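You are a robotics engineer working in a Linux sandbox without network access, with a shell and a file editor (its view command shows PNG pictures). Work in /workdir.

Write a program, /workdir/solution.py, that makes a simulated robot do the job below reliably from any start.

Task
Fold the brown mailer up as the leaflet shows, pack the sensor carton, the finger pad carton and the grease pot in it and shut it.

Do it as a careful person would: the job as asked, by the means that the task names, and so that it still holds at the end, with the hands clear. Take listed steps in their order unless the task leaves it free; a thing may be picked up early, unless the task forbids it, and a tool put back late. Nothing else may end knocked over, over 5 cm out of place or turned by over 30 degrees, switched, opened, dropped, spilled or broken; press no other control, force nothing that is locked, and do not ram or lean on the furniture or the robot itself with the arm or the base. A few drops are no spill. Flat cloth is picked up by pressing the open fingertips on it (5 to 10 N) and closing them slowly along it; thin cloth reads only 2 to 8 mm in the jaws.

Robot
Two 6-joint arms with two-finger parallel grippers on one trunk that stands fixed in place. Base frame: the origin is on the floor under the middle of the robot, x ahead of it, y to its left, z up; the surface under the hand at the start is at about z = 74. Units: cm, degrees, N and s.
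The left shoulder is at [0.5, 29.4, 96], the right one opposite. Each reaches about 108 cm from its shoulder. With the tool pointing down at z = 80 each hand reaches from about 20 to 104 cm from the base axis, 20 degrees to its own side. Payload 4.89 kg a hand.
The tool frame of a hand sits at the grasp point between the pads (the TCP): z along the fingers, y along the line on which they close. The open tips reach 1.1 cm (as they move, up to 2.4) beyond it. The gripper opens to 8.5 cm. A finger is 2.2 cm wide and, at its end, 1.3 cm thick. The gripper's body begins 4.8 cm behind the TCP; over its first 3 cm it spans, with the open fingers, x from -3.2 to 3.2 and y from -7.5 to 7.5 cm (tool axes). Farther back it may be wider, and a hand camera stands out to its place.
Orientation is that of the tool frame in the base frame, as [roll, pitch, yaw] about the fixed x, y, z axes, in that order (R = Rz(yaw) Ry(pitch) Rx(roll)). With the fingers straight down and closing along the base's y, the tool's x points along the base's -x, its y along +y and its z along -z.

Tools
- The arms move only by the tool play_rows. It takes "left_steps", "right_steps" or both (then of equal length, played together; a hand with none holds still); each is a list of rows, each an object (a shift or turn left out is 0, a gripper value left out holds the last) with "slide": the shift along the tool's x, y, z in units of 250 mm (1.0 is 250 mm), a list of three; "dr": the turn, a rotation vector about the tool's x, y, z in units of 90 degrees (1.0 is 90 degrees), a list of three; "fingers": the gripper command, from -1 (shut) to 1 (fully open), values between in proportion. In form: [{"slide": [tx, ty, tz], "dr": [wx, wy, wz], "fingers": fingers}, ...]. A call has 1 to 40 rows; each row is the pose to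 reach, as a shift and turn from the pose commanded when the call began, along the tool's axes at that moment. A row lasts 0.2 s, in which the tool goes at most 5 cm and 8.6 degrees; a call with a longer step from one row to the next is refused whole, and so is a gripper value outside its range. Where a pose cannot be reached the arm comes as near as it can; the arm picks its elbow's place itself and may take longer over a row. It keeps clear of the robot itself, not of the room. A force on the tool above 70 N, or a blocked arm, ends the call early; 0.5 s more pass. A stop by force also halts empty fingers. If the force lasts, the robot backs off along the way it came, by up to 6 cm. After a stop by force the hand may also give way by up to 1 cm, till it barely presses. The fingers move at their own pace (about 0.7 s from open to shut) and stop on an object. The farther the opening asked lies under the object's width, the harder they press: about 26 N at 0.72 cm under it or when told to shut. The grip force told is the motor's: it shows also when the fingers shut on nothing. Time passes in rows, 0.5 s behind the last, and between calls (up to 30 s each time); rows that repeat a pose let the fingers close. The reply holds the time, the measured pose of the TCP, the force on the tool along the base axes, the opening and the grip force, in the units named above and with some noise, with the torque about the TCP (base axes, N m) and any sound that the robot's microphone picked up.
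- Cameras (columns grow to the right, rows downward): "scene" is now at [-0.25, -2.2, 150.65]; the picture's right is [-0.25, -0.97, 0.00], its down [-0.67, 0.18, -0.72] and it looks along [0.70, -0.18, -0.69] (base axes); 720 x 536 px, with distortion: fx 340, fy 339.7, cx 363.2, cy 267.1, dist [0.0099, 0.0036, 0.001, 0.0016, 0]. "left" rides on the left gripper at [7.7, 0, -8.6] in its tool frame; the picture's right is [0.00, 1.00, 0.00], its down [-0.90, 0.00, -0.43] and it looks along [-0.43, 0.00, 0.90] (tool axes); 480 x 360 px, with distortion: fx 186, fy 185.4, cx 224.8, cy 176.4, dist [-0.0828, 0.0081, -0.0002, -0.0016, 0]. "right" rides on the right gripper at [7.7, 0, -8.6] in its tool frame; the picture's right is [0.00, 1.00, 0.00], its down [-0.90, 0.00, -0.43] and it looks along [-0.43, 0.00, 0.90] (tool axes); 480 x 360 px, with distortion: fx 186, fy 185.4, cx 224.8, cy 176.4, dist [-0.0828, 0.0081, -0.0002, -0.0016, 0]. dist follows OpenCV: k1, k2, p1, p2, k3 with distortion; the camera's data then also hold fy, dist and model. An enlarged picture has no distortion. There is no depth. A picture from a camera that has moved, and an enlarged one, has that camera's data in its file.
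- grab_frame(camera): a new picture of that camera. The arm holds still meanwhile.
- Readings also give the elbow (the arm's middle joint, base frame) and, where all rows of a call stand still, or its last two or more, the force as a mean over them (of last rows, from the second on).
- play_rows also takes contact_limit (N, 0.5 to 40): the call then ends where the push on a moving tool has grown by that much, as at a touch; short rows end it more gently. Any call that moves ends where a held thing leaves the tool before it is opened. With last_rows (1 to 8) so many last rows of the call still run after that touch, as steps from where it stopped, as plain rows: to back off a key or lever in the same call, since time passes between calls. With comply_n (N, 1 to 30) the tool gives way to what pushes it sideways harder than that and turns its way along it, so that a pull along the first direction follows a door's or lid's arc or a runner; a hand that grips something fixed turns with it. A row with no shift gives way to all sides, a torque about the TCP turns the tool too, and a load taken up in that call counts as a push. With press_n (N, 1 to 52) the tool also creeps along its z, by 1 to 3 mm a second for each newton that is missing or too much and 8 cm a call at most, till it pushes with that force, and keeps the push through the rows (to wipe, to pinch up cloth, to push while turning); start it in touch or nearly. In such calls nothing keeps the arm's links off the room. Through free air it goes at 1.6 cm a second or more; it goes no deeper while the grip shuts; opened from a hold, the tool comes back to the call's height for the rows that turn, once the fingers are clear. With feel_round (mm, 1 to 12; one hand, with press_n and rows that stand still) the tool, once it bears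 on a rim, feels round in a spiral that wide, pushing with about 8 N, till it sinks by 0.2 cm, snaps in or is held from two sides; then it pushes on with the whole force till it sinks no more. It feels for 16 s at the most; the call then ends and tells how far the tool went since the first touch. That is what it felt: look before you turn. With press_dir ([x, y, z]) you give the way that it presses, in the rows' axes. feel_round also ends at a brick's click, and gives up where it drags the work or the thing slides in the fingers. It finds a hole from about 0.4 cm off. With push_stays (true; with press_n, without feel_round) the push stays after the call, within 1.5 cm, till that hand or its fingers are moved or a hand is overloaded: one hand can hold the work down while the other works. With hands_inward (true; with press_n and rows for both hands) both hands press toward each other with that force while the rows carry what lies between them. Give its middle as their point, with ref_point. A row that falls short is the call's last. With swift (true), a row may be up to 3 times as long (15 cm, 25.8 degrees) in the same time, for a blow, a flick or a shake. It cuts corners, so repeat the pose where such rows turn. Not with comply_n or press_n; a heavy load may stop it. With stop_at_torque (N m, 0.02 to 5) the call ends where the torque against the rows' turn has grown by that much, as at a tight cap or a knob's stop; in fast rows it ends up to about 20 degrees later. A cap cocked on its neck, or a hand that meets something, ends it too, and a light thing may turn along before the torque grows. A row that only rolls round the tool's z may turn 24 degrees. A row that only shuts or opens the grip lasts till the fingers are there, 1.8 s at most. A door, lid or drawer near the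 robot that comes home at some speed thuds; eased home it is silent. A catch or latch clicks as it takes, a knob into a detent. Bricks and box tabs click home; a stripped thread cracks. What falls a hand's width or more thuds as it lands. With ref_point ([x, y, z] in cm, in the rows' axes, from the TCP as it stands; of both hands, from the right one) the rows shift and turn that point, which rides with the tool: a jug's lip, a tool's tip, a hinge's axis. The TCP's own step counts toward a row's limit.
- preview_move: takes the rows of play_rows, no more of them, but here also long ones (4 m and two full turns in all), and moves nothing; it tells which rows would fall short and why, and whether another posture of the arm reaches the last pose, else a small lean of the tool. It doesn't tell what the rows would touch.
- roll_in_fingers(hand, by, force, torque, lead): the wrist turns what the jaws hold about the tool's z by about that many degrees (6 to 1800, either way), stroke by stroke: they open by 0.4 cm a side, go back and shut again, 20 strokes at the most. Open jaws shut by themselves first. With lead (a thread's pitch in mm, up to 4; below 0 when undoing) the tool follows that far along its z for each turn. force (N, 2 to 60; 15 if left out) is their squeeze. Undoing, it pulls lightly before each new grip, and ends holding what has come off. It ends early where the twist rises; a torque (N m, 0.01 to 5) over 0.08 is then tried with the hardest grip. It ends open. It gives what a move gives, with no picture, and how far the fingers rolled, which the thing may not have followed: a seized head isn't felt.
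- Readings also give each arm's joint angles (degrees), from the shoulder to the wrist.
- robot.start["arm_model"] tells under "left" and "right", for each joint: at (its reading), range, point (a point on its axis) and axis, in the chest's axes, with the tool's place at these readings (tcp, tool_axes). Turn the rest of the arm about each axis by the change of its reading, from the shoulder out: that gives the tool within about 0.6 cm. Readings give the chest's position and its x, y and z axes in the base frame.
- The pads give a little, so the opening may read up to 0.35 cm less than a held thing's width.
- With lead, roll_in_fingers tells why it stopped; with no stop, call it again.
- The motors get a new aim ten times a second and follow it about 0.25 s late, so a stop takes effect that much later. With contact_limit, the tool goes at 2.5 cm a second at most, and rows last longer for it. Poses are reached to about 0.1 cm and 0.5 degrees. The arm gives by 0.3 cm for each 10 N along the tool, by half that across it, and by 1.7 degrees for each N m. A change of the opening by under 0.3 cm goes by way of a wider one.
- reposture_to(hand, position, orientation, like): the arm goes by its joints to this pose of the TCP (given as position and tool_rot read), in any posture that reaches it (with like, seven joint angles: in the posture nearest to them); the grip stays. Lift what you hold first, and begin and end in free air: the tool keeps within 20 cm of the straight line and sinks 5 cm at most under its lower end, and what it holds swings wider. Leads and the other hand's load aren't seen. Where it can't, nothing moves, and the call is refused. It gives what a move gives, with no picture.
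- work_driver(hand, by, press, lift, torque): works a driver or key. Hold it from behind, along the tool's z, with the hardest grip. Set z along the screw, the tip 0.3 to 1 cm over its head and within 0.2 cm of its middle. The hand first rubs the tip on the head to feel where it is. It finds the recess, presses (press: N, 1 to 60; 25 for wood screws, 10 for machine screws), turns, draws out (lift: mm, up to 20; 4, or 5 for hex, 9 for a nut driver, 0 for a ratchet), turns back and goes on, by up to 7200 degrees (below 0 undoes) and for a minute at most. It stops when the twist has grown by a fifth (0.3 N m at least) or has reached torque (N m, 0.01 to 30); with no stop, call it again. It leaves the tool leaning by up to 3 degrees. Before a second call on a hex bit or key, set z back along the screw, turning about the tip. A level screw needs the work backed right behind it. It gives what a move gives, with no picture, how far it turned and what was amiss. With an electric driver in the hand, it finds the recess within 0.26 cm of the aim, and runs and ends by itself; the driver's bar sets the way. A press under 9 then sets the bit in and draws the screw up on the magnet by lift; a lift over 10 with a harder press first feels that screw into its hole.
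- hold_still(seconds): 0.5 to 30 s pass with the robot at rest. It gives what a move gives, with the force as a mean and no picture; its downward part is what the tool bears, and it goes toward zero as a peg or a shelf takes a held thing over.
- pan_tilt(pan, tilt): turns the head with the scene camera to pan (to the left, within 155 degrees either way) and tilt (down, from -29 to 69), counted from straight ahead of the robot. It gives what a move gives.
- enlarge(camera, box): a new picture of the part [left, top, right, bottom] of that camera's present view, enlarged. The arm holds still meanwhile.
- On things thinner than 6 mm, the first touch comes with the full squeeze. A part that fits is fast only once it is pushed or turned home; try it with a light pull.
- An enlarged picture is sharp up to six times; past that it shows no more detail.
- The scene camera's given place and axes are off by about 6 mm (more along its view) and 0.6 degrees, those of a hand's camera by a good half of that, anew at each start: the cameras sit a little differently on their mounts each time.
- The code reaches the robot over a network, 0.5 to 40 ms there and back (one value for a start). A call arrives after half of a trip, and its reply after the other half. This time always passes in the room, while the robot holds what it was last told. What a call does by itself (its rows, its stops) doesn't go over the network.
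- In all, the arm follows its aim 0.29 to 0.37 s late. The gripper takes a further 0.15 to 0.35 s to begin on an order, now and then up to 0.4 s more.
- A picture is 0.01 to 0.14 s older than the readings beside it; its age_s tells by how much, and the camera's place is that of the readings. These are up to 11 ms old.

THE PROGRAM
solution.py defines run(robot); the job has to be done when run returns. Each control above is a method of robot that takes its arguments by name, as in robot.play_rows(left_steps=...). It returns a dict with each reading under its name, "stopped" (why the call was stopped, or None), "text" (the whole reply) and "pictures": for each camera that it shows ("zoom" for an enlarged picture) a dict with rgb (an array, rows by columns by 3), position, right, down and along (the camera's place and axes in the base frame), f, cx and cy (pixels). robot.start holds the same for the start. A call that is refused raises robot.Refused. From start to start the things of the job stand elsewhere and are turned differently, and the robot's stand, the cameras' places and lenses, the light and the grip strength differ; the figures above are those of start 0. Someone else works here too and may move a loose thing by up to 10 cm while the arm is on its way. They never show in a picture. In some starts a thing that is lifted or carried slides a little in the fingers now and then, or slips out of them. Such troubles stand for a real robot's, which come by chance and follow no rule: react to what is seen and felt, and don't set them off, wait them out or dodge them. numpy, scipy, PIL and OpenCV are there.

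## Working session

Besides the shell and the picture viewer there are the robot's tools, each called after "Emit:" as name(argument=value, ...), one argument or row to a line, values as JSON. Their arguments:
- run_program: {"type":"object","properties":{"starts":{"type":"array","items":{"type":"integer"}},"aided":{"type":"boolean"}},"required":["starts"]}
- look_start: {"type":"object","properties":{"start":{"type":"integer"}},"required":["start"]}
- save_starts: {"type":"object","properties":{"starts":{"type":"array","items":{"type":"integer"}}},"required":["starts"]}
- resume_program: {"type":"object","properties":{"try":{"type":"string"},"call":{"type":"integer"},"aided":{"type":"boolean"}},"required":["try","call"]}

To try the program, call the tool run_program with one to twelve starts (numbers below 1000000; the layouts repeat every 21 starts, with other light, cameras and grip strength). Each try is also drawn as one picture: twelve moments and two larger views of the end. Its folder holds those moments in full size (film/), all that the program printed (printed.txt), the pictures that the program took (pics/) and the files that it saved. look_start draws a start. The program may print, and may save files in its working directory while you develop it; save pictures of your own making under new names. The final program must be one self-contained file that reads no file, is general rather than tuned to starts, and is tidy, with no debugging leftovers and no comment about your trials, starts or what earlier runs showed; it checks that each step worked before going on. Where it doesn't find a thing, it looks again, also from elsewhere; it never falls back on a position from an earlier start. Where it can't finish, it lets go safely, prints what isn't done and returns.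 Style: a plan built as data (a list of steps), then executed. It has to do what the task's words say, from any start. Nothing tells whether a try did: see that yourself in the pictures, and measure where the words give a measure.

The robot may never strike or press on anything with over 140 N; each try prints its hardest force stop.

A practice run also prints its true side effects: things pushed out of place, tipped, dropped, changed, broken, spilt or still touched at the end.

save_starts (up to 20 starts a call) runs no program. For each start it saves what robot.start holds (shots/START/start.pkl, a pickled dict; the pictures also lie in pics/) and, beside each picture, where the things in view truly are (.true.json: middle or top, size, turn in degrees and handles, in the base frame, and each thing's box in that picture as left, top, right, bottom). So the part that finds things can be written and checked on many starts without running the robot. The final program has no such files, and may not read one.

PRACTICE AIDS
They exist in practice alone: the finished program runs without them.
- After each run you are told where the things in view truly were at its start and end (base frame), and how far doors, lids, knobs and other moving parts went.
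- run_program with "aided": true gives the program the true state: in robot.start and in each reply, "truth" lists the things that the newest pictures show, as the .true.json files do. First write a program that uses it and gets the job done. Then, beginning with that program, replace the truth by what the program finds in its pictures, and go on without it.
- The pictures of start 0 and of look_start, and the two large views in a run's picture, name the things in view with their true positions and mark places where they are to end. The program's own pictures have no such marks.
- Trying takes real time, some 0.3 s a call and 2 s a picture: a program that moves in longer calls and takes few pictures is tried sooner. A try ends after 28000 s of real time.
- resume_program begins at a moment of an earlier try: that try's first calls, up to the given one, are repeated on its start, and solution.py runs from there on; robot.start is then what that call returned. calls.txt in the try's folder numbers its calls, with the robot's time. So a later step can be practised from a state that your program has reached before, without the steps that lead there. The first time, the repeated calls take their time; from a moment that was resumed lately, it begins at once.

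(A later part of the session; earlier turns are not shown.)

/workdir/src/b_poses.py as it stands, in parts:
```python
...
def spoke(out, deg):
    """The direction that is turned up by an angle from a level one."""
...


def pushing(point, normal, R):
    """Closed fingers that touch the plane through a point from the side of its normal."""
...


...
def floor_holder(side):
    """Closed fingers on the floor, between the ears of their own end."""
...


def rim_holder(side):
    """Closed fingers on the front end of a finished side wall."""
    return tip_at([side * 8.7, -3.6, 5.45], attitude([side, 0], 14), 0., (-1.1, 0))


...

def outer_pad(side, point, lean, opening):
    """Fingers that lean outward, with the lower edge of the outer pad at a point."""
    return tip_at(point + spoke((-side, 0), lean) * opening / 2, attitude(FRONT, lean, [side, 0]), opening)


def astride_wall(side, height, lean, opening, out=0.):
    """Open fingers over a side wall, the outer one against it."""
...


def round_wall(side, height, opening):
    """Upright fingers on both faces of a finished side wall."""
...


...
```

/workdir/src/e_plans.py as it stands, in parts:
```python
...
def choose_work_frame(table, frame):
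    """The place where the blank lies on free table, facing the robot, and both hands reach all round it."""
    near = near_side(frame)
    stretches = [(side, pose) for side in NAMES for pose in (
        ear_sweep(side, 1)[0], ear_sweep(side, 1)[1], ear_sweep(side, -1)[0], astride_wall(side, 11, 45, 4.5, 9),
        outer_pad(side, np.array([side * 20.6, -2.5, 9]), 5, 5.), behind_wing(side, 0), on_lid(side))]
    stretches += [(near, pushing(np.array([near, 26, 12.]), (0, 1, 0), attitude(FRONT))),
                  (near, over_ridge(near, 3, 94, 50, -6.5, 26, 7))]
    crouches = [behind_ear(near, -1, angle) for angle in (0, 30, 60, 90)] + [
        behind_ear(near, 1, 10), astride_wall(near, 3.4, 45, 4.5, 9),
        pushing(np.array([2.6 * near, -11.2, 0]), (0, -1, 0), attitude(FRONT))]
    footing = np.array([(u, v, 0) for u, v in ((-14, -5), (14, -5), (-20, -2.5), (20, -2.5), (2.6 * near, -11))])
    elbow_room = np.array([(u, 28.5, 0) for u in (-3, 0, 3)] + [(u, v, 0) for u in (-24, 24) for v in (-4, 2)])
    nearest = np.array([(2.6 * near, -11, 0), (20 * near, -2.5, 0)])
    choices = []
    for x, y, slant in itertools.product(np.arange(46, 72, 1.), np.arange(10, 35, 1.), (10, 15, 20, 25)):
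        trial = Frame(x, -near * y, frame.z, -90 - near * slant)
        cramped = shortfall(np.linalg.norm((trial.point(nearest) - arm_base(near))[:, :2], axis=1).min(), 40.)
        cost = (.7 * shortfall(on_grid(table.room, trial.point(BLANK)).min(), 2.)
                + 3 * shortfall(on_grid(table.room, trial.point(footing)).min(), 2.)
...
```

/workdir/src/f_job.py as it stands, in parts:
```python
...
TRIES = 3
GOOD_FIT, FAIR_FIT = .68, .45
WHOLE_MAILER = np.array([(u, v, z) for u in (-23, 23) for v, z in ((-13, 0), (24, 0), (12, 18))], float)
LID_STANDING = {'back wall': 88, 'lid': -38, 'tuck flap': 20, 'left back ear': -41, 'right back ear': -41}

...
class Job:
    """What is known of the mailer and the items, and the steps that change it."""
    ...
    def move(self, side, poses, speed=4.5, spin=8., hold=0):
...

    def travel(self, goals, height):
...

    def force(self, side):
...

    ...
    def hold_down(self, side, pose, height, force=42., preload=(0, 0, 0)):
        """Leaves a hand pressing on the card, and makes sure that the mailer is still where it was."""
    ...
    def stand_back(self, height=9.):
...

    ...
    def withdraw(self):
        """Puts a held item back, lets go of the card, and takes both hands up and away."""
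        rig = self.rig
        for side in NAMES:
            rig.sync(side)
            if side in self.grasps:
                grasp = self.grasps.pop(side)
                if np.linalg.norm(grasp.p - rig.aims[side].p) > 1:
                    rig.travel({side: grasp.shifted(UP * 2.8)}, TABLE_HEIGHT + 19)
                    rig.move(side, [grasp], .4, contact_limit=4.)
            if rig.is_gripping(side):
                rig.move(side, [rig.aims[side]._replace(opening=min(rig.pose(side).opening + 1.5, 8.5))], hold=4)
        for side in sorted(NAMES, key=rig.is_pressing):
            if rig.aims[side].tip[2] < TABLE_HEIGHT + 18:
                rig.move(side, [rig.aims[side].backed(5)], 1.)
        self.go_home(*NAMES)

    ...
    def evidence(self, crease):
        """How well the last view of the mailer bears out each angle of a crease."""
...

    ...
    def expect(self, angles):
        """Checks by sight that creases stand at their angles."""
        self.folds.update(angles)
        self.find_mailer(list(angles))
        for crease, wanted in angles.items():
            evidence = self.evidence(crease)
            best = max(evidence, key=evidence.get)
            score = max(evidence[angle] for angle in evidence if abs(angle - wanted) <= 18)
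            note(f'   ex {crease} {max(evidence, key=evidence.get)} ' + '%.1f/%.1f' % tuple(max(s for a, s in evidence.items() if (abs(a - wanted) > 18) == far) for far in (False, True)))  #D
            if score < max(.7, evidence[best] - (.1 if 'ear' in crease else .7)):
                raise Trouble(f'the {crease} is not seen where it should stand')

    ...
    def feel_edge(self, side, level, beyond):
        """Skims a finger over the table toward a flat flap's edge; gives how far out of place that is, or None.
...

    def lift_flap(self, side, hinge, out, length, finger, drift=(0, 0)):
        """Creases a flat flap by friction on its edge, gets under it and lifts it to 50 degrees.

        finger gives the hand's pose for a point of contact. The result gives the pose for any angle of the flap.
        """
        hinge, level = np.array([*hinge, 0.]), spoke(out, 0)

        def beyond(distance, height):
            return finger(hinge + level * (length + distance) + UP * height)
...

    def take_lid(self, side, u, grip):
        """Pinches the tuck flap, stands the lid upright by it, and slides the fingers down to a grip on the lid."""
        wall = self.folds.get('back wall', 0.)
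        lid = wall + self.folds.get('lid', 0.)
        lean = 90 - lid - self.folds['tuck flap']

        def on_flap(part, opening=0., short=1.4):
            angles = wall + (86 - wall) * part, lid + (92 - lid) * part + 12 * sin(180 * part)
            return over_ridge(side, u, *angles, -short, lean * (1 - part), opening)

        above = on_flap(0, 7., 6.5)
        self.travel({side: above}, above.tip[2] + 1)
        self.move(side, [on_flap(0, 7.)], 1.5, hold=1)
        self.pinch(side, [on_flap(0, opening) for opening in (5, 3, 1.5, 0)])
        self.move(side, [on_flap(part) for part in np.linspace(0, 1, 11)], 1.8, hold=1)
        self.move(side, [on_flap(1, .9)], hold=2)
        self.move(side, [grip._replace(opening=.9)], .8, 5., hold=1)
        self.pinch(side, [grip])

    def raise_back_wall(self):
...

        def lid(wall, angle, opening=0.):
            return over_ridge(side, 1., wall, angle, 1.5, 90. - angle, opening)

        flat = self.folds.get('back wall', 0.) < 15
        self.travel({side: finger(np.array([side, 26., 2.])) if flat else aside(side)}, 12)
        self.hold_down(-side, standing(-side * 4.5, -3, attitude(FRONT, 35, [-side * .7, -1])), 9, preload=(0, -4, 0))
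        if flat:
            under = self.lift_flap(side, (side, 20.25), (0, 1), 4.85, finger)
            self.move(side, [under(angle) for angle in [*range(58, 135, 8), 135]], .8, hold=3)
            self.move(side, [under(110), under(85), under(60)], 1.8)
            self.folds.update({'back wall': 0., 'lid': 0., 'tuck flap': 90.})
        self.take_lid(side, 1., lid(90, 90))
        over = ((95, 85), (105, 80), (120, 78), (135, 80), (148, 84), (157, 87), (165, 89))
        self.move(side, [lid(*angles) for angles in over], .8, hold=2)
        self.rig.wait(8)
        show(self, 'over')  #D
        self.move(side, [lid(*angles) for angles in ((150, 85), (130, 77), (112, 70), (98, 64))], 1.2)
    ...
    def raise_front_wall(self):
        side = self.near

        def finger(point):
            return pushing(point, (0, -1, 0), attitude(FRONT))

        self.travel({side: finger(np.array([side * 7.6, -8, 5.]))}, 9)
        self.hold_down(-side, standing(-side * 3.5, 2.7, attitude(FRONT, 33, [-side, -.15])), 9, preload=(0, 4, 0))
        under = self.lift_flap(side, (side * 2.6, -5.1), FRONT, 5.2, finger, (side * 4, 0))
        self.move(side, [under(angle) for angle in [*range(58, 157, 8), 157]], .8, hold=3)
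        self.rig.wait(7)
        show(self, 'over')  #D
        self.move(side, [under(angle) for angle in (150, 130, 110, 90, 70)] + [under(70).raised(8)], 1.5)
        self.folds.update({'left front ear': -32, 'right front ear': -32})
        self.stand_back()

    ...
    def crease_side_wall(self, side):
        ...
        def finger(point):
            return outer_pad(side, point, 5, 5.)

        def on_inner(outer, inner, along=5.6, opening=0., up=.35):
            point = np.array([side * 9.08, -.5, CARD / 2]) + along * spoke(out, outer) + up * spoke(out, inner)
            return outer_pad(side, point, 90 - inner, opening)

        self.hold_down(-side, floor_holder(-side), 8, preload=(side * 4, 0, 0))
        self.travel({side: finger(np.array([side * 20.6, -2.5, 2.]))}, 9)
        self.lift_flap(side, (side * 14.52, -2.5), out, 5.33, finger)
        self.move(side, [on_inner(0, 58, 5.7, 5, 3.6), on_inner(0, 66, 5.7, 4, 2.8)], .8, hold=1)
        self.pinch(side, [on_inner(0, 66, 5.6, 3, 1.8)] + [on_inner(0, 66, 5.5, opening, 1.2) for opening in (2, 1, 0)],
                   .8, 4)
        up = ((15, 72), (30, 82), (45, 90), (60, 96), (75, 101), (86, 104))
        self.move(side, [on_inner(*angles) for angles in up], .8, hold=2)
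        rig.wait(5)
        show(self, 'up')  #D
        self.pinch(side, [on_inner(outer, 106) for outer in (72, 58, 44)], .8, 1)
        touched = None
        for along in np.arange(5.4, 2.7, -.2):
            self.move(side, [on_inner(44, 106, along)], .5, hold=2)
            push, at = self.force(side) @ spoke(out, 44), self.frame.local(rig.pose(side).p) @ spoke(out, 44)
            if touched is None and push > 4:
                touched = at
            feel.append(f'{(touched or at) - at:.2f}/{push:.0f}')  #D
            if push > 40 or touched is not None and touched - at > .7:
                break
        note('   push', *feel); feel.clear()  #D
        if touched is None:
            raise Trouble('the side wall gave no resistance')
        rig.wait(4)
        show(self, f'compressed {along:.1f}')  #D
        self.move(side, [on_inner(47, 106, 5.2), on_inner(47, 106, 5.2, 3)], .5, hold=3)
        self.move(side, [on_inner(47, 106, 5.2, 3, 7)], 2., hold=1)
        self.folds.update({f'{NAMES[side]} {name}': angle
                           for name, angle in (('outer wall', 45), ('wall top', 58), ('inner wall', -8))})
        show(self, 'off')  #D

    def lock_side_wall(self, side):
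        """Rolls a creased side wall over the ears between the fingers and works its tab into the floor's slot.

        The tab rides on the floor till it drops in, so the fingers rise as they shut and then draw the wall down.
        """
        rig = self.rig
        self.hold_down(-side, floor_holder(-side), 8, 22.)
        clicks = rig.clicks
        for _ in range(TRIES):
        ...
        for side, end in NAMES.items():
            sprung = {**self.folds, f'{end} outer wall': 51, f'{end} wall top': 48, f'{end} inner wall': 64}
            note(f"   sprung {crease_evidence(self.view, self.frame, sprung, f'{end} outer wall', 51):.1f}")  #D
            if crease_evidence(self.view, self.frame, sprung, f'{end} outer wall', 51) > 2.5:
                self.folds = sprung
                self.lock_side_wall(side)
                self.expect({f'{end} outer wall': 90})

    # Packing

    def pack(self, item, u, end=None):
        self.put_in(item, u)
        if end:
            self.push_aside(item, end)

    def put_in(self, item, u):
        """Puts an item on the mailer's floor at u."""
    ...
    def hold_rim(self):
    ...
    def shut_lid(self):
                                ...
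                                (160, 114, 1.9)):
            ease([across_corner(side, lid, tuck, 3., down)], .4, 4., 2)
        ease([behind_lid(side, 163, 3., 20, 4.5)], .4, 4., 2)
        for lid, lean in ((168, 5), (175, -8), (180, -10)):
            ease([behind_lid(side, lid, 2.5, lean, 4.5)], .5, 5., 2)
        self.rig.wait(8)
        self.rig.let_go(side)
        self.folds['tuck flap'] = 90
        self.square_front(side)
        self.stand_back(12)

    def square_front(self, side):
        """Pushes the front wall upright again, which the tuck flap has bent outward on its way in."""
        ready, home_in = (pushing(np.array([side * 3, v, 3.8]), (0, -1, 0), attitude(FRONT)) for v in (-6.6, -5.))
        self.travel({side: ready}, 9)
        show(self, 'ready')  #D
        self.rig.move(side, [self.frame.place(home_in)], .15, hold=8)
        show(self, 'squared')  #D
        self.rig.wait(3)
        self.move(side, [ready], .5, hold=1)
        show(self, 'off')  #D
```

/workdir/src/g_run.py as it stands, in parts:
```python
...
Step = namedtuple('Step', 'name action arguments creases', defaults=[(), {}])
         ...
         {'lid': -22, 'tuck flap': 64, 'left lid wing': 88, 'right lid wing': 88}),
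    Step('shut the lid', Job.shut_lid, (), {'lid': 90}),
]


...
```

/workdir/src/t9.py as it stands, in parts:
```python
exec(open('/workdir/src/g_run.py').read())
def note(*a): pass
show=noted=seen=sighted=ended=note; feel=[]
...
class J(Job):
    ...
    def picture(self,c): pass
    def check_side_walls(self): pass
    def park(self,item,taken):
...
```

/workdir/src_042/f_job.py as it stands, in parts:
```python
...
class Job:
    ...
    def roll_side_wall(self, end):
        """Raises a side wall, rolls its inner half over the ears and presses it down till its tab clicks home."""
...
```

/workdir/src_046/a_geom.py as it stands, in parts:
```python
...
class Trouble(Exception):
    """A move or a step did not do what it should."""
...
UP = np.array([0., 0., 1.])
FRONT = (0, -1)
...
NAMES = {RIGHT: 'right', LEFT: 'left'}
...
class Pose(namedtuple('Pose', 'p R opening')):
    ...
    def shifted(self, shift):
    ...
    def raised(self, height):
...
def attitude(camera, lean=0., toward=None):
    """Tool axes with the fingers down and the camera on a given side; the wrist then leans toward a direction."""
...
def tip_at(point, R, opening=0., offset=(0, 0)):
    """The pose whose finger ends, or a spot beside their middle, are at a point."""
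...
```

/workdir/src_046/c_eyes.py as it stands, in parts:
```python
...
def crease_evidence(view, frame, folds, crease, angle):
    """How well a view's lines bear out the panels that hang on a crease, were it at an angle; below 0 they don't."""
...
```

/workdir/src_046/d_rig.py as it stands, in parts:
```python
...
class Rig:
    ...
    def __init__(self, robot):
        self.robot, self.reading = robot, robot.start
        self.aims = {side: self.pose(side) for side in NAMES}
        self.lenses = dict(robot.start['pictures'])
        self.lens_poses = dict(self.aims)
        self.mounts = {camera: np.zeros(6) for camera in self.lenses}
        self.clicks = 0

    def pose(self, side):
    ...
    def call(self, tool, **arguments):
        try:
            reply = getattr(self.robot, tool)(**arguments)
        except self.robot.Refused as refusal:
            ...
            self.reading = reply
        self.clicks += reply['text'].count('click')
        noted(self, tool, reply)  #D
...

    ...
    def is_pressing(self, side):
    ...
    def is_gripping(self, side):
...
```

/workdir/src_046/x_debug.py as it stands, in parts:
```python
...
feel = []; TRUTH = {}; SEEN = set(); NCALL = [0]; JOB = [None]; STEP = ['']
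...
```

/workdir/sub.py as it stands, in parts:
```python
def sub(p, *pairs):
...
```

```bash
cd /workdir; python3 - <<'EOF'
from sub import sub
import re
sub('b_poses.py', "attitude([side, 0], 14), 0., (-1.1, 0))", "attitude([side, 0], 22), 0., (-1.1, 0))")
sub('d_rig.py', "self.clicks = 0", "self.clicked = False", "self.clicks += reply['text'].count('click')", "self.clicked |= 'click' in reply['text']")
s=open('src/f_job.py').read()
def between(a,b): return s[s.index(a):s.index(b)]
sub('f_job.py',
'''            if rig.is_gripping(side):
                rig.move(side, [rig.aims[side]._replace(opening=min(rig.pose(side).opening + 1.5, 8.5))], hold=4)
        for side in sorted(NAMES, key=rig.is_pressing):
''','''            opening = rig.pose(side).opening
            rig.aims[side] = rig.aims[side]._replace(opening=opening)
            if opening > .1 and not rig.is_pressing(side):
                rig.move(side, [rig.aims[side]._replace(opening=min(opening + 2.5, 8.5))], hold=4)
        for side in sorted(NAMES, key=lambda each: (rig.is_pressing(each), -rig.aims[each].opening)):
''',
'''            if score < max(.7, evidence[best] - (.1 if 'ear' in crease else .7)):
''','''            least, slack = STRICTNESS.get(crease.split()[-1], (.7, .7))
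            if score < max(least, max(evidence.values()) - slack):
''',
'''            best = max(evidence, key=evidence.get)
            score =''','''            score =''',
'''GOOD_FIT, FAIR_FIT = .68, .45
''','''GOOD_FIT, FAIR_FIT = .68, .45
STRICTNESS = {'ear': (.7, .1), 'wing': (0., .7)}  # the least evidence for a crease, and how far another angle may lead
''',
between('    def lift_flap(', '    def take_lid('),
'''    def crease_flap(self, side, hinge, out, length, camera=FRONT):
        """Bends a flat flap by friction on its edge, so that it stays ajar; gives its crease's place as felt."""
        hinge, level = np.array([*hinge, 0.]), spoke(out, 0)

        def finger(point):
            return pushing(point, level, attitude(camera))

        def beyond(distance, height):
            return finger(hinge + level * (length + distance) + UP * height)

        edge = self.feel_edge(side, level, beyond)
        note('   feel', *feel); feel.clear()  #D
        if edge is None:
            return hinge
        pivot, radius = hinge + level * edge, length - .4
        for _ in range(TRIES):
            self.move(side, [finger(pivot + level * radius - UP * .03)], hold=2)
            note(f'   bite {self.force(side) @ level:.1f}')  #D
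            radius -= max(0., 9 - self.force(side) @ level) / 30
            arc = [finger(pivot + spoke(out, angle) * radius - UP * .03)
                   for angle in (0, 0, 1.5, 3.5, 6, 9, 13, 18, 24, 30, 36, 42)]
            self.move(side, arc, hold=2)
            show(self, f'42 {edge:.2f} {self.force(side) @ spoke(out, 42):.1f}')  #D
            bent = self.force(side) @ spoke(out, 42) > 2
            self.move(side, [arc[-1].shifted(level * 1.2 - UP * .8), beyond(edge + .7, 1.), beyond(edge + .5, .03)], 1.,
                      hold=1)
            if bent:
                break
            radius -= .1
        return pivot

    def lift_flap(self, side, pivot, out, length, finger, drift=(0, 0)):
        """Gets under a flap that is ajar and lifts it to 50 degrees.

        finger gives the hand's pose for a point of contact. The result gives the pose for any angle of the flap.
        """
        def under(angle):
            centre = pivot + np.array([*drift, 0]) * np.clip((angle - 70) / 50, 0, 1)
            point = centre + spoke(out, angle) * (length - np.interp(angle, [30, 50], [.25, 0]) - (angle > 90))
            sink = np.interp(angle, [45, 90], [.7, 1]) if angle <= 90 else np.interp(angle, [90, 180], [0, .15])
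            return finger(np.append(point[:2], max(.12, point[2] - sink)))

        self.move(side, [under(0).shifted(spoke(out, 0) * .8)], 1.5, hold=1)
        self.move(side, [under(angle) for angle in (0, 8, 13, 18, 24, 30, 36, 43, 50)], .7, hold=3)
        show(self, '50')  #D
        return under

''',
'''            under = self.lift_flap(side, (side, 20.25), (0, 1), 4.85, finger)
''','''            under = self.lift_flap(side, self.crease_flap(side, (side, 20.25), (0, 1), 4.85), (0, 1), 4.85, finger)
''',
'''        under = self.lift_flap(side, (side * 2.6, -5.1), FRONT, 5.2, finger, (side * 4, 0))
''','''        pivot = self.crease_flap(side, (side * 2.6, -5.1), FRONT, 5.2)
        under = self.lift_flap(side, pivot, FRONT, 5.2, finger, (side * 4, 0))
''',
'''        self.travel({side: finger(np.array([side * 20.6, -2.5, 2.]))}, 9)
        self.lift_flap(side, (side * 14.52, -2.5), out, 5.33, finger)
''','''        self.travel({side: beyond_tab(side)}, 9)
        pivot = self.crease_flap(side, (side * 14.52, 0), out, 5.53, out)
        self.travel({side: finger(np.array([side * 20.8, -2.5, 2.]))}, 5)
        self.lift_flap(side, pivot - (0, 2.5, 0), out, 5.33, finger)
''',
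"if push > 40 or touched is not None and touched - at > .7:", "if push > 40 or touched is not None and touched - at > np.interp(push, [18, 28], [.55, .75]):",
'''        show(self, 'off')  #D

    def lock_side_wall''','''        rig.clicked = False
        show(self, 'off')  #D

    def lock_side_wall''')
s=open('src/f_job.py').read()
sub('f_job.py', between('    def lock_side_wall(', '    # Packing'),
'''    def roll_side_wall(self, side):
        """Rolls a creased side wall over the ears between the fingers and works its tab into the floor's slot.

        The tab rides on the floor till it drops in, so the fingers rise as they shut and then draw the wall down.
        """
        rig = self.rig
        self.travel({side: astride_wall(side, 3.4, 45, 4.5, 9)}, 11)
        self.move(side, [astride_wall(side, 3.4, 45, 4.5)], .8, hold=2)
        show(self, 'V')  #D
        for stage in ((3.2, 30, 4.3), (3., 15, 4.), (2.2, 0, 3.6), (1.2, 0, 3.2), (1., 0, 2.2)):
            self.move(side, [astride_wall(side, *stage)], .6, 5., hold=1)
        show(self, 'astride')  #D
        closing = [astride_wall(side, 1.3, 0, 1.6), astride_wall(side, 1.6, 0, 1.1), round_wall(side, 1.9, .7),
                   round_wall(side, 2.2, 0.)]
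        self.move(side, closing, .15, hold=3)
        show(self, f'shut o{rig.pose(side).opening:.2f}')  #D
        if not rig.clicked:
            self.move(side, [round_wall(side, 1.2, 0.)], .15, hold=2)
            show(self, f'down o{rig.pose(side).opening:.2f}')  #D
        self.move(side, [round_wall(side, 2., 3.)], .3, hold=3)
        self.move(side, [round_wall(side, 7., 3.)], 2.)
        show(self, 'open')  #D
        if not rig.clicked:
            self.move(side, [tip_at([side * 8.2, 0, 6.4], attitude(FRONT))], hold=4)
            self.move(side, [tip_at([side * 8.2, 0, 4.75], attitude(FRONT))], .2, hold=3)
            show(self, 'top')  #D

    def has_sprung(self, side):
        """Whether the last view of the mailer shows a side wall as it stands when its tab is free."""
        sprung = {f'{NAMES[side]} {name}': angle for name, angle in SIDE_WALL_SPRUNG.items()}
        return crease_evidence(self.view, self.frame, {**self.folds, **sprung}, *next(iter(sprung.items()))) > 2.5

    def lock_side_wall(self, side):
        """Rolls a side wall in till its tab is heard to click."""
        rig = self.rig
        rig.clicked = rig.clicked and not self.has_sprung(side)
        for _ in range(TRIES):
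            if not rig.clicked:
                self.hold_down(-side, floor_holder(-side), 8, 22.)
                self.roll_side_wall(side)
        if not rig.clicked:
            raise Trouble("the side wall's tab did not click home")
        self.folds.update({f'{NAMES[side]} wall top': 90, f'{NAMES[side]} inner wall': 90})
        self.stand_back()

    def check_side_walls(self):
        for side in filter(self.has_sprung, NAMES):
            self.lock_side_wall(side)
            self.expect({f'{NAMES[side]} outer wall': 90})

''',
'''LID_STANDING =''','''SIDE_WALL_SPRUNG = {'outer wall': 51, 'wall top': 48, 'inner wall': 64}
LID_STANDING =''',
'''        self.square_front(side)
        self.stand_back(12)

    def square_front(self, side):
        """Pushes the front wall upright again, which the tuck flap has bent outward on its way in."""
''','''        self.stand_back(12)

    def square_front(self):
        """Pushes the front wall upright again, which the tuck flap has bent outward on its way in."""
        side = self.near
        self.hold_rim()
''',
"for v in (-6.6, -5.))", "for v in (-7., -5.))",
'''        self.move(side, [ready], .5, hold=1)
        show(self, 'off')  #D
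''','''        self.move(side, [ready], .5, hold=1)
        show(self, 'off')  #D
        self.stand_back(12)
''')
sub('b_poses.py', '''def outer_pad(''', '''def beyond_tab(side):
    """Closed fingers by the end of a side wall that still lies flat."""
    return pushing(np.array([side * 21, 0, 2.]), (side, 0, 0), attitude([side, 0]))


def outer_pad(''')
sub('e_plans.py', "outer_pad(side, np.array([side * 20.6, -2.5, 9]), 5, 5.),", "beyond_tab(side).raised(9),",
"((-14, -5), (14, -5), (-20, -2.5), (20, -2.5), (2.6 * near, -11))", "((-14, -5), (14, -5), (-21, -1), (21, -1), (2.6 * near, -11))")
sub('g_run.py', '''    Step('shut the lid', Job.shut_lid, (), {'lid': 90}),
''','''    Step('shut the lid', Job.shut_lid, (), {'lid': 90}),
    Step('square the front wall', Job.square_front, (), {'lid': 90}),
''')
EOF
sed -i 's/    def check_side_walls(self): pass/    def has_sprung(self,s): return False/' src/t9.py
./build;  (./ot t9.py 0 1 2 3 4 5 6 7 8 9 10 > /tmp/a.txt 2>&1 &) ; ./ot t9.py 11 12 13 14 15 16 17 18 19 20 > /tmp/b.txt 2>&1; sleep 20; cat /tmp/a.txt /tmp/b.txt
```

```text
2014 lines
0 park1:g50 park2:s10 park2:f14 calls 292 13s
1 park1:g14 park2:s13 park2:f50 calls 287 13s
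2 park1:g30 calls 272 11s
3 park1:g42 park2:f9 calls 283 17s
4 park1:g11 park2:f18 calls 281 11s
5 park1:g15 park2:f8 calls 281 9s
6 park1:g10 park2:s6 park2:f15 calls 289 11s
7 park1:g21 park2:f17 calls 282 17s
8 park1:s43 park1:g9 park2:f7 calls 290 11s
9 park1:g11 park2:f11 calls 281 11s
10 park1:g10 park2:s11 calls 281 10s
11 park1:f2 park1:g21 calls 280 24s
12 park1:g10 calls 272 10s
13 park1:g27 park2:f10 calls 282 17s
14 park1:g12 calls 271 9s
15 park1:g31 park2:s10 park2:f22 calls 290 18s
16 park1:g20 park2:s23 calls 282 11s
17 park1:g38 calls 272 11s
18 park1:f18 park1:g17 calls 282 13s
19 park1:g23 park2:f13 calls 282 11s
20 park1:g13 park2:s4 park2:f7 calls 289 10s
```

```bash
cd /workdir; ls; wc -l solution.py src/*.py; cat build
```

```text
__pycache__
bev.py
build
dev
dt
exp
geo0.py
lg
m0.png
m1.png
mk
mont.py
ot
pics
rect.py
rect_raw.png
runs
sec
shots
show_true.py
solution.py
src
src_042
src_046
start0
sub.py
v.png
v2.png
  2014 solution.py
   265 src/a_geom.py
   131 src/b_poses.py
   309 src/c_eyes.py
   203 src/d_rig.py
    16 src/e1.py
     8 src/e2.py
   157 src/e_plans.py
   799 src/f_job.py
    61 src/g_run.py
    11 src/t1.py
    11 src/t10.py
     6 src/t11.py
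     9 src/t12.py
    15 src/t13.py
    13 src/t14.py
    13 src/t15.py
    20 src/t16.py
    18 src/t17.py
    14 src/t18.py
    13 src/t19.py
    16 src/t2.py
    17 src/t20.py
     5 src/t21.py
     7 src/t22.py
    11 src/t23.py
     9 src/t3.py
    17 src/t4.py
     7 src/t5.py
    15 src/t6.py
    43 src/t7.py
    10 src/t8.py
    69 src/t9.py
    31 src/t_common.py
    87 src/x_debug.py
  4450 total
#!/usr/bin/env python3
"""build [final] [until=N] [resume=RUN:STEP]"""
import sys,glob,re,py_compile,pickle
a=dict((x.split('=')+[''])[:2] for x in sys.argv[1:])
t=''.join(open(f).read() for f in sorted(glob.glob('/workdir/src/[a-g]_*.py')))
if 'final' in a:
    t=''.join(l for l in t.splitlines(True) if not l.rstrip().endswith('#D'))
    t=re.sub(r'\n{4,}','\n\n\n',t)
else:
    st=None
    if 'resume' in a:
        run,k,*n=a['resume'].split(':'); d=glob.glob(f"/workdir/runs/{run}*")[0]; st=pickle.dumps(dict(pickle.load(open(f'{d}/state_{k}.pkl','rb')),index=int((n or [k])[0]))); print('try',d.split('/')[-1],'call',pickle.loads(st)['ncall'])
    t+=open('/workdir/src/x_debug.py').read()+f"RESUME = {st!r}\nUNTIL = {a.get('until',99)}\n"
open('/workdir/solution.py','w').write(t); py_compile.compile('/workdir/solution.py',doraise=True); print(len(t.splitlines()),'lines')
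```

```bash
cd /workdir; ./build; cat src/f_job.py | sed -n 1,400p
```

```text
2014 lines

# ----------------------------------------------------------------------------------------------------------- the job

TRIES = 3
GOOD_FIT, FAIR_FIT = .68, .45
STRICTNESS = {'ear': (.7, .1), 'wing': (0., .7)}  # the least evidence for a crease, and how far another angle may lead
WHOLE_MAILER = np.array([(u, v, z) for u in (-23, 23) for v, z in ((-13, 0), (24, 0), (12, 18))], float)
SIDE_WALL_SPRUNG = {'outer wall': 51, 'wall top': 48, 'inner wall': 64}
LID_STANDING = {'back wall': 88, 'lid': -38, 'tuck flap': 20, 'left back ear': -41, 'right back ear': -41}


def cube(centre, half):
    return np.asarray(centre[:3]) + np.array(list(itertools.product((-half, half), (-half, half), (0, 3))))


def is_inside(place):
    """Whether a point of the mailer's frame lies over its floor."""
    return abs(place[0]) < 8 and abs(place[1]) < 4.6


class Job:
    """What is known of the mailer and the items, and the steps that change it."""

    def __init__(self, robot):
        self.rig = Rig(robot)
        self.frame = self.goal = self.table = self.view = None
        self.near, self.folds, self.attempt = RIGHT, {}, 0
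        self.grasps = {}

    # Moves in the mailer's frame

    def move(self, side, poses, speed=4.5, spin=8., hold=0):
        stopped = self.rig.move(side, [self.frame.place(pose) for pose in poses], speed, spin, hold)
        if stopped:
            raise Trouble(stopped)

    def travel(self, goals, height):
        goals = {side: within_reach(side, self.frame.place(pose), .5) for side, pose in goals.items()}
        self.rig.travel(goals, self.frame.z + height)

    def force(self, side):
        return self.rig.force(side) @ self.frame.axes

    def pinch(self, side, poses, speed=4.5, hold=3):
        """Moves through poses that shut the fingers on the card."""
        self.move(side, poses, speed, hold=hold)
        show(self, 'pinched')  #D
        if not self.rig.is_gripping(side):
            raise Trouble('the fingers missed the card')

    def hold_down(self, side, pose, height, force=42., preload=(0, 0, 0)):
        """Leaves a hand pressing on the card, and makes sure that the mailer is still where it was."""
        if not self.rig.is_pressing(side):
            self.travel({side: pose.shifted(UP * 1.3)}, height)
            self.rig.touch(side)
        self.rig.press(side, force, self.frame.axes @ preload)
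        if not (self.is_in_place(self.rig.grab(NAMES[side])) or self.is_in_place(self.picture('scene'))):
            raise Trouble('the mailer has been moved')

    def let_go(self):
        for side in NAMES:
            if self.rig.is_pressing(side):
                self.rig.let_go(side)

    def stand_back(self, height=9.):
        self.let_go()
        self.travel({side: aside(side) for side in NAMES}, height)

    def go_home(self, *sides):
        goals = {side: home(side) for side in sides}
        away = {side: goal for side, goal in goals.items() if np.linalg.norm(self.rig.aims[side].p - goal.p) > 1}
        if away:
            self.rig.travel(away, TABLE_HEIGHT + 22)

    def withdraw(self):
        """Puts a held item back, lets go of the card, and takes both hands up and away."""
        rig = self.rig
        for side in NAMES:
            rig.sync(side)
            if side in self.grasps:
                grasp = self.grasps.pop(side)
                if np.linalg.norm(grasp.p - rig.aims[side].p) > 1:
                    rig.travel({side: grasp.shifted(UP * 2.8)}, TABLE_HEIGHT + 19)
                    rig.move(side, [grasp], .4, contact_limit=4.)
            opening = rig.pose(side).opening
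            rig.aims[side] = rig.aims[side]._replace(opening=opening)
            if opening > .1 and not rig.is_pressing(side):
                rig.move(side, [rig.aims[side]._replace(opening=min(opening + 2.5, 8.5))], hold=4)
        for side in sorted(NAMES, key=lambda each: (rig.is_pressing(each), -rig.aims[each].opening)):
            if rig.aims[side].tip[2] < TABLE_HEIGHT + 18:
                rig.move(side, [rig.aims[side].backed(5)], 1.)
        self.go_home(*NAMES)

    def recover(self, creases):
        """Gets ready for another go at a step: looks afresh at the mailer and at the step's creases."""
        self.withdraw()
        if self.table is None:
            return
        self.find_mailer()
        for crease in creases:
            self.remeasure(crease)
        self.find_mailer(list(creases))
        if all(abs(angle) < 15 for angle in self.folds.values()):
            self.arrange()
        self.stand_back(20)

    # Looking

    def survey(self):
        """Finds the flat blank, the free part of the table and the items."""
        rig = self.rig
        views = [rig.view(camera, picture) for camera, picture in rig.lenses.items()]
        self.go_home(*NAMES)
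        views += [rig.grab(name) for name in NAMES.values()]
        for bearing in (0, 40, -40, None):
            frame = search_mailer(views, {}, Frame(70, 0, TABLE_HEIGHT, 0), 120, 180)
            fits = [fit_mailer([view], frame, {}) for view in views]
            if max(fit[2] for fit in fits) > .8:
                break
            if bearing is None:
                raise Trouble('the flat mailer is nowhere to be seen')
            views.append(rig.face([70 * cos(bearing), 70 * sin(bearing), TABLE_HEIGHT]))
        self.frame = max(fits, key=lambda fit: fit[2])[0]
        self.near = near_side(self.frame)
        rig.face([64, (self.frame.y - 22 * self.near) / 2, self.frame.z])
        views.append(rig.zoom('scene', cube(self.frame, 36)))
        top = map_table(views, self.frame)
        bare, region = top & ~footprint(self.frame, {}), distance_to(top) < 6
        sightings = {item: max((find_item(view, item, bare, self.frame.z, region) for view in views),
                               key=lambda sighting: sighting[0]) for item in ITEMS}
        self.table = Table(top, {item: frame for item, (fit, frame) in sightings.items() if fit > GOOD_FIT})
        for item in ITEMS:
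            if item not in self.table.items:
                self.look_for(item)
                self.table = Table(top, self.table.items)
        self.goal = choose_work_frame(self.table, self.frame)
        note('survey', self.goal, [round(float(s[0]), 2) for s in sightings.values()])  #D
        show(self, 'survey')  #D

    def picture(self, camera):
        return self.rig.zoom(camera, self.frame.point(WHOLE_MAILER))

    def is_in_place(self, view):
        frame, _, support = fit_mailer([view], self.frame, self.folds, reaches=(.8, .5, .3))
        show(self, f'held {support:.2f} {math.dist(frame[:2], self.frame[:2]):.2f}')  #D
        return support > .45 and math.dist(frame[:2], self.frame[:2]) < 1.2

    def find_mailer(self, loose=(), camera='scene'):
        """Measures where the mailer is, and the angles of some creases; searches round about if it has been moved."""
        self.view = self.picture(camera)
        frame, folds, support = fit_mailer([self.view], self.frame, self.folds, loose)
        for enough, radius, spin in ((.6, 14, 44), (.45, 40, 180)):
            if support < enough:
                wide = self.rig.zoom('scene', cube(self.frame, 22 + radius))
                start = search_mailer([wide], self.folds, self.frame, radius, spin)
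                frame, folds, support = max(fit_mailer([wide], start, self.folds, loose), (frame, folds, support),
                                            key=lambda fit: fit[2])
        if support < .4:
            raise Trouble('the mailer does not look as it should')
        self.frame, self.folds = frame, folds
        show(self, f'found {support:.2f} ' + ' '.join(f'{folds[n]:.0f}' for n in loose))  #D

    def evidence(self, crease):
        """How well the last view of the mailer bears out each angle of a crease."""
        return {angle: crease_evidence(self.view, self.frame, self.folds, crease, angle)
                for angle in range(-50, 121, 5)}

    def remeasure(self, crease):
        """Takes the angle of a crease that the last view's lines speak for, unless its silhouette is against it."""
        evidence = self.evidence(crease)

        def merit(angle):
            support = fit_mailer([self.view], self.frame, {**self.folds, crease: angle}, reaches=(.4,))[2]
            return evidence[angle] + 15 * support

        believed = min(evidence, key=lambda angle: abs(angle - self.folds.get(crease, 0.)))
        self.folds[crease] = max(believed, *sorted(evidence, key=evidence.get)[-6:], key=merit)

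    def expect(self, angles):
        """Checks by sight that creases stand at their angles."""
        self.folds.update(angles)
        self.find_mailer(list(angles))
        for crease, wanted in angles.items():
            evidence = self.evidence(crease)
            score = max(evidence[angle] for angle in evidence if abs(angle - wanted) <= 18)
            note(f'   ex {crease} {max(evidence, key=evidence.get)} ' + '%.1f/%.1f' % tuple(max(s for a, s in evidence.items() if (abs(a - wanted) > 18) == far) for far in (False, True)))  #D
            least, slack = STRICTNESS.get(crease.split()[-1], (.7, .7))
            if score < max(least, max(evidence.values()) - slack):
                raise Trouble(f'the {crease} is not seen where it should stand')

    def calibrate(self):
        """Works out how the cameras really sit, from several views of the flat blank."""
        near, views = self.near, []
        self.travel({-near: aside(-near).shifted([-near * 12, 0, 6])}, 20)
        for u, v, z, camera in ((2, 6, 22, (near, 0)), (12, 2, 14, FRONT), (4, 6, 22, (-near, -.2))):
            self.travel({near: tip_at([near * u, v, z], attitude(camera))}, 14)
            self.rig.wait(.5)
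            views.append(self.rig.grab(NAMES[near]))
        self.stand_back()
        views += [self.rig.grab(NAMES[-near]), self.picture('scene')]
        cameras, faces = list(self.rig.mounts), mailer_faces({})

        def model(values):
            trial = Frame(*values[:2], self.frame.z, values[2])
            return [trial.point(face) for face in faces], dict(zip(cameras, values[3:].reshape(-1, 6)))

        spread = np.concatenate([[2, 2, 5], *(np.full(6, .8 if camera == 'scene' else .4) for camera in cameras)])
        values, support = fit_outline(views, [view.tone for view in views], model,
                                      [self.frame.x, self.frame.y, self.frame.yaw, *np.zeros(18)], spread,
                                      (2., 1.5, 1., .6, .4, .3, .2, .2))
        if support < .7:
            raise Trouble('the views of the blank do not agree')
        self.frame, self.rig.mounts = Frame(*values[:2], self.frame.z, values[2]), model(values)[1]
        show(self, f'calibrated {support:.2f} {np.round(values[3:], 2)}')  #D

    def sight(self, item, camera, centre, radius):
        """Looks for an item round a place, and notes where it is if it is seen."""
        view = self.rig.zoom(camera, cube(centre, radius + 4))
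        bare = self.table.bare & (self.table.room > 2) & (distance_to(footprint(self.frame, self.folds)) > 2)
        region = (np.linalg.norm(GRID - centre[:2], axis=2) < radius) & (self.table.inside > -3)
        fit, frame = find_item(view, item, bare, self.frame.z, region)
        sighted(self, item, camera, fit, frame)  #D
        seen_well = fit > GOOD_FIT or fit > FAIR_FIT and (math.dist(frame[:2], centre[:2]) < 2
                                                          or is_inside(self.frame.local(frame.origin)))
        if seen_well:
            self.table.items[item] = frame
        return seen_well

    def look_for(self, item):
        """Finds an item with the head's camera, or else with a hand's, from one place after another."""
        last = self.table.items.pop(item, None)
        self.go_home(*NAMES)
        if last and self.sight(item, 'scene', last, 15) or self.sight(item, 'scene', self.frame, 55):
            return
        spots = [self.frame.point([u, v, 0]) for u in (0, -30, 30, -52, 52) for v in (0, 22)]
        spots = [spot for spot in spots if on_grid(self.table.inside, [spot]) > -6]
        for spot in [last.origin, *spots] if last else spots:
            side = min(NAMES, key=lambda each: np.linalg.norm(spot - arm_base(each)))
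            inward = unit((arm_base(side) - spot) * (1, 1, 0))
            pose = tip_at(spot + inward * 14 + UP * 26, attitude(inward, 20))
            if reachable(side, [pose]) and self.table.headroom(hand_balls(pose), self.frame.z) > 0:
                self.go_home(-side)
                self.rig.travel({side: pose}, self.frame.z + 26)
                if self.sight(item, NAMES[side], spot, 24):
                    return
        raise Trouble(f'the {item.name} is nowhere to be seen')

    def locate(self, item, side):
        """Looks for an item with the camera of a hand that is over it, and then everywhere; gives if it was there."""
        there = self.sight(item, NAMES[side], self.where(item), 12)
        if not there:
            self.look_for(item)
        return there

    def where(self, item):
        if item not in self.table.items:
            self.look_for(item)
        return self.table.items[item]

    def place_of(self, item):
        return self.frame.local(self.where(item).origin)

    # Handling the items

    def obstacles(self, item=None, folds=None):
        """Balls that stand for the raised parts of the mailer and, if an item is named, for the other items."""
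        card = np.vstack(mailer_faces(folds or self.folds))
        balls = [[*point, .1] for point in self.frame.point(card[card[:, 2] > 1])] + [[0, 0, 0, 0]]
        for other, place in self.table.items.items():
            if item not in (None, other):
                balls += [[*place.point([u * (other.width / 2 - 1.1), v * (other.length / 2 - 1.1), 1.1]), 1.2]
                          for u in (-1, 1) for v in (-1, 0, 1)]
        return np.array(balls)

    def pick(self, item, upright=False):
        """Takes an item in the fingers; gives the hand, or None if no hand can take it."""
        rig, watching = self.rig, None
        for _ in range(4 * TRIES):
            grasp = choose_grasp(item, self.where(item), self.table, self.obstacles(item), upright)
            if grasp is None:
                return None
            side, pose = grasp
            above = pose.backed(10)
            if side != watching or np.linalg.norm(rig.aims[side].p - above.p) > 3:
                self.go_home(-side)
                rig.travel({side: above._replace(opening=8.5)}, self.frame.z + 19)
            else:
                rig.move(side, [above, pose.backed(3.2)], 3., hold=1)
                if not rig.move(side, [pose], .5, contact_limit=6.):
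                    rig.move(side, [pose._replace(opening=0.)], hold=6)
                    show(self, f'gripped {rig.pose(side).opening:.2f}')  #D
                    if rig.pose(side).opening > item.width - .6:
                        self.grasps[side] = rig.aims[side]
                        return side
                rig.move(side, [rig.aims[side]._replace(opening=pose.opening)], hold=4)
                rig.move(side, [above], 3., hold=2)
            watching = side if self.locate(item, side) else None
        raise Trouble(f'the {item.name} could not be gripped')

    def carry(self, side, item, poses):
        """Carries the held item through poses, sets it down at the last, and looks where it has ended up."""
        rig, frame = self.rig, self.table.items[item]
        poses = [pose._replace(opening=0.) for pose in poses]
        stopped = rig.move(side, [*poses[:-1], poses[-1].shifted(UP * 2.8)], 3.5, hold=1, carrying=True)
        if rig.has_load(side):
            if stopped:
                raise Trouble(stopped)
            rig.move(side, [poses[-1]], .4, hold=1, carrying=True, contact_limit=4.)
            show(self, f'set down {rig.pose(side).opening:.2f} {rig.aims[side].p[2] - poses[-1].p[2]:.2f}')  #D
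        else:
            print(f'The {item.name} has slipped from the fingers.')
            note('SLIP', item.name)  #D
        del self.grasps[side]
        hand = rig.aims[side]._replace(opening=max(rig.pose(side).opening, item.width) + .8)
        rig.move(side, [hand], hold=5)
        clear, above = (lifted(side, hand, self.frame.z + height) for height in (8, 13))
        rig.move(side, [clear, above._replace(opening=8.5)], 3., hold=3)
        self.table.items[item] = Frame(*hand.p[:2], frame.z, frame.yaw)
        self.locate(item, side)

    def clear_way(self, side, start, end, lift, detours=()):
        """A low way for a hand with an item that keeps clear of the mailer and of what else stands on the table."""
        card, ways = np.vstack([self.obstacles(), arm_balls(-side, self.rig.aims[-side])]), []
        for height, via in [(lift, [])] + [(lift, [pose]) for pose in detours] + [(12., []), (19., [])]:
            corners = [lifted(side, pose, pose.tip[2] + height) for pose in (start, *via, end)]
            way = corners[:1] + [pose for a, b in zip(corners, corners[1:]) for pose in crossing(side, a, b)]
            rows = stepped(start, way + [end], 3.)
            balls = [np.vstack([arm_balls(side, row), [*row.tip + UP * 2.6, 3.4]]) for row in rows]
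            if reachable(side, rows, .2) and all(gap(each, card) > 0 for each in balls):
                headroom = min(self.table.headroom(each[-1:], self.frame.z) for each in balls[len(balls) // 4:])
                ways.append((min(headroom, 0.), way + [end]))
        return max(ways, key=lambda each: each[0])[1] if ways else None

    def park(self, item, taken):
        """Sets an item down away from the taken cells, where an upright hand reaches it; gives if it got there."""
        side = self.pick(item)
        if side is None:
            raise Trouble(f'the {item.name} is out of reach')
        start, frame = self.rig.aims[side], self.table.items[item]
        spot = np.append(choose_parking(item, self.table, side, taken), frame.z)
        for spin in (0, 30, -30, 60, -60, 90, -90):
            R = turn(UP, spin)
            way = self.clear_way(side, start, Pose(spot + R @ (start.p - frame.origin), R @ start.R, 0.), 4.)
            if way:
                self.carry(side, item, way)
                return math.dist(self.where(item)[:2], spot[:2]) < 2.5
        raise Trouble(f'there is no way to move the {item.name}')

    def arrange(self):
        """Moves the items that are in the way, and slides the blank to where it will be folded."""
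        parked = []
        for _ in range(4 * TRIES):
            there = math.dist(self.frame[:2], self.goal[:2]) < 1.2 and abs(wrap(self.frame.yaw - self.goal.yaw)) < 3
            path, side, pose = ([self.frame], None, None) if there else choose_slide(self.table, self.frame, self.goal)
            taken = distance_to(footprint(self.goal, {})) < 4.5
            taken |= np.any([footprint(frame, {}) for frame in path], 0)
            to_move = [item for item in ITEMS
                       if on_grid(distance_to(taken), [self.where(item)]) < (1 if item in parked else 5)]
            if to_move:
                if self.park(to_move[0], taken):
                    parked.append(to_move[0])
            elif there:
                return
            else:
                self.slide(side, pose, path)
        raise Trouble('the blank does not stay where it can be folded')

    def bring_near(self):
        """Moves those items that could not be taken upright once the lid stands in the way."""
        for item in ITEMS:
            for _ in range(TRIES):
                if (choose_grasp(item, self.where(item), self.table, self.obstacles(item, LID_STANDING), True)
                        or self.park(item, distance_to(footprint(self.frame, {})) < 4.5)):
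                    break
        self.arrange()

    def slide(self, side, pose, path):
        """Drags the blank along a path of frames under the fingertips, unless it has been moved meanwhile."""
        rig, planned = self.rig, self.frame
        self.go_home(-side)
        self.travel({side: pose.raised(14)}, 20)
        self.find_mailer(camera=NAMES[side])
        if math.dist(planned[:2], self.frame[:2]) > 2.5 or abs(wrap(planned.yaw - self.frame.yaw)) > 5:
            return
        self.move(side, [pose.shifted(UP * 1.2)], 3., hold=1)
        rig.touch(side)
        options = rig.pressing(side, 20.)
        rig.move(side, [rig.aims[side]], hold=3, **options)
        depth = rig.aims[side].p[2] - self.frame.place(pose).p[2]
        rig.move(side, [frame.place(pose).shifted(UP * depth) for frame in path], 1.2, 5., hold=1, **options)
        self.frame = min(path, key=lambda frame: np.linalg.norm(frame.point(pose.p) - rig.aims[side].p))
        rig.let_go(side)
        show(self, 'slid')  #D
        self.move(side, [pose.raised(20)], hold=2)
        self.find_mailer(camera=NAMES[side])

    # Folding

    def feel_edge(self, side, level, beyond):
        """Skims a finger over the table toward a flat flap's edge; gives how far out of place that is, or None.
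```

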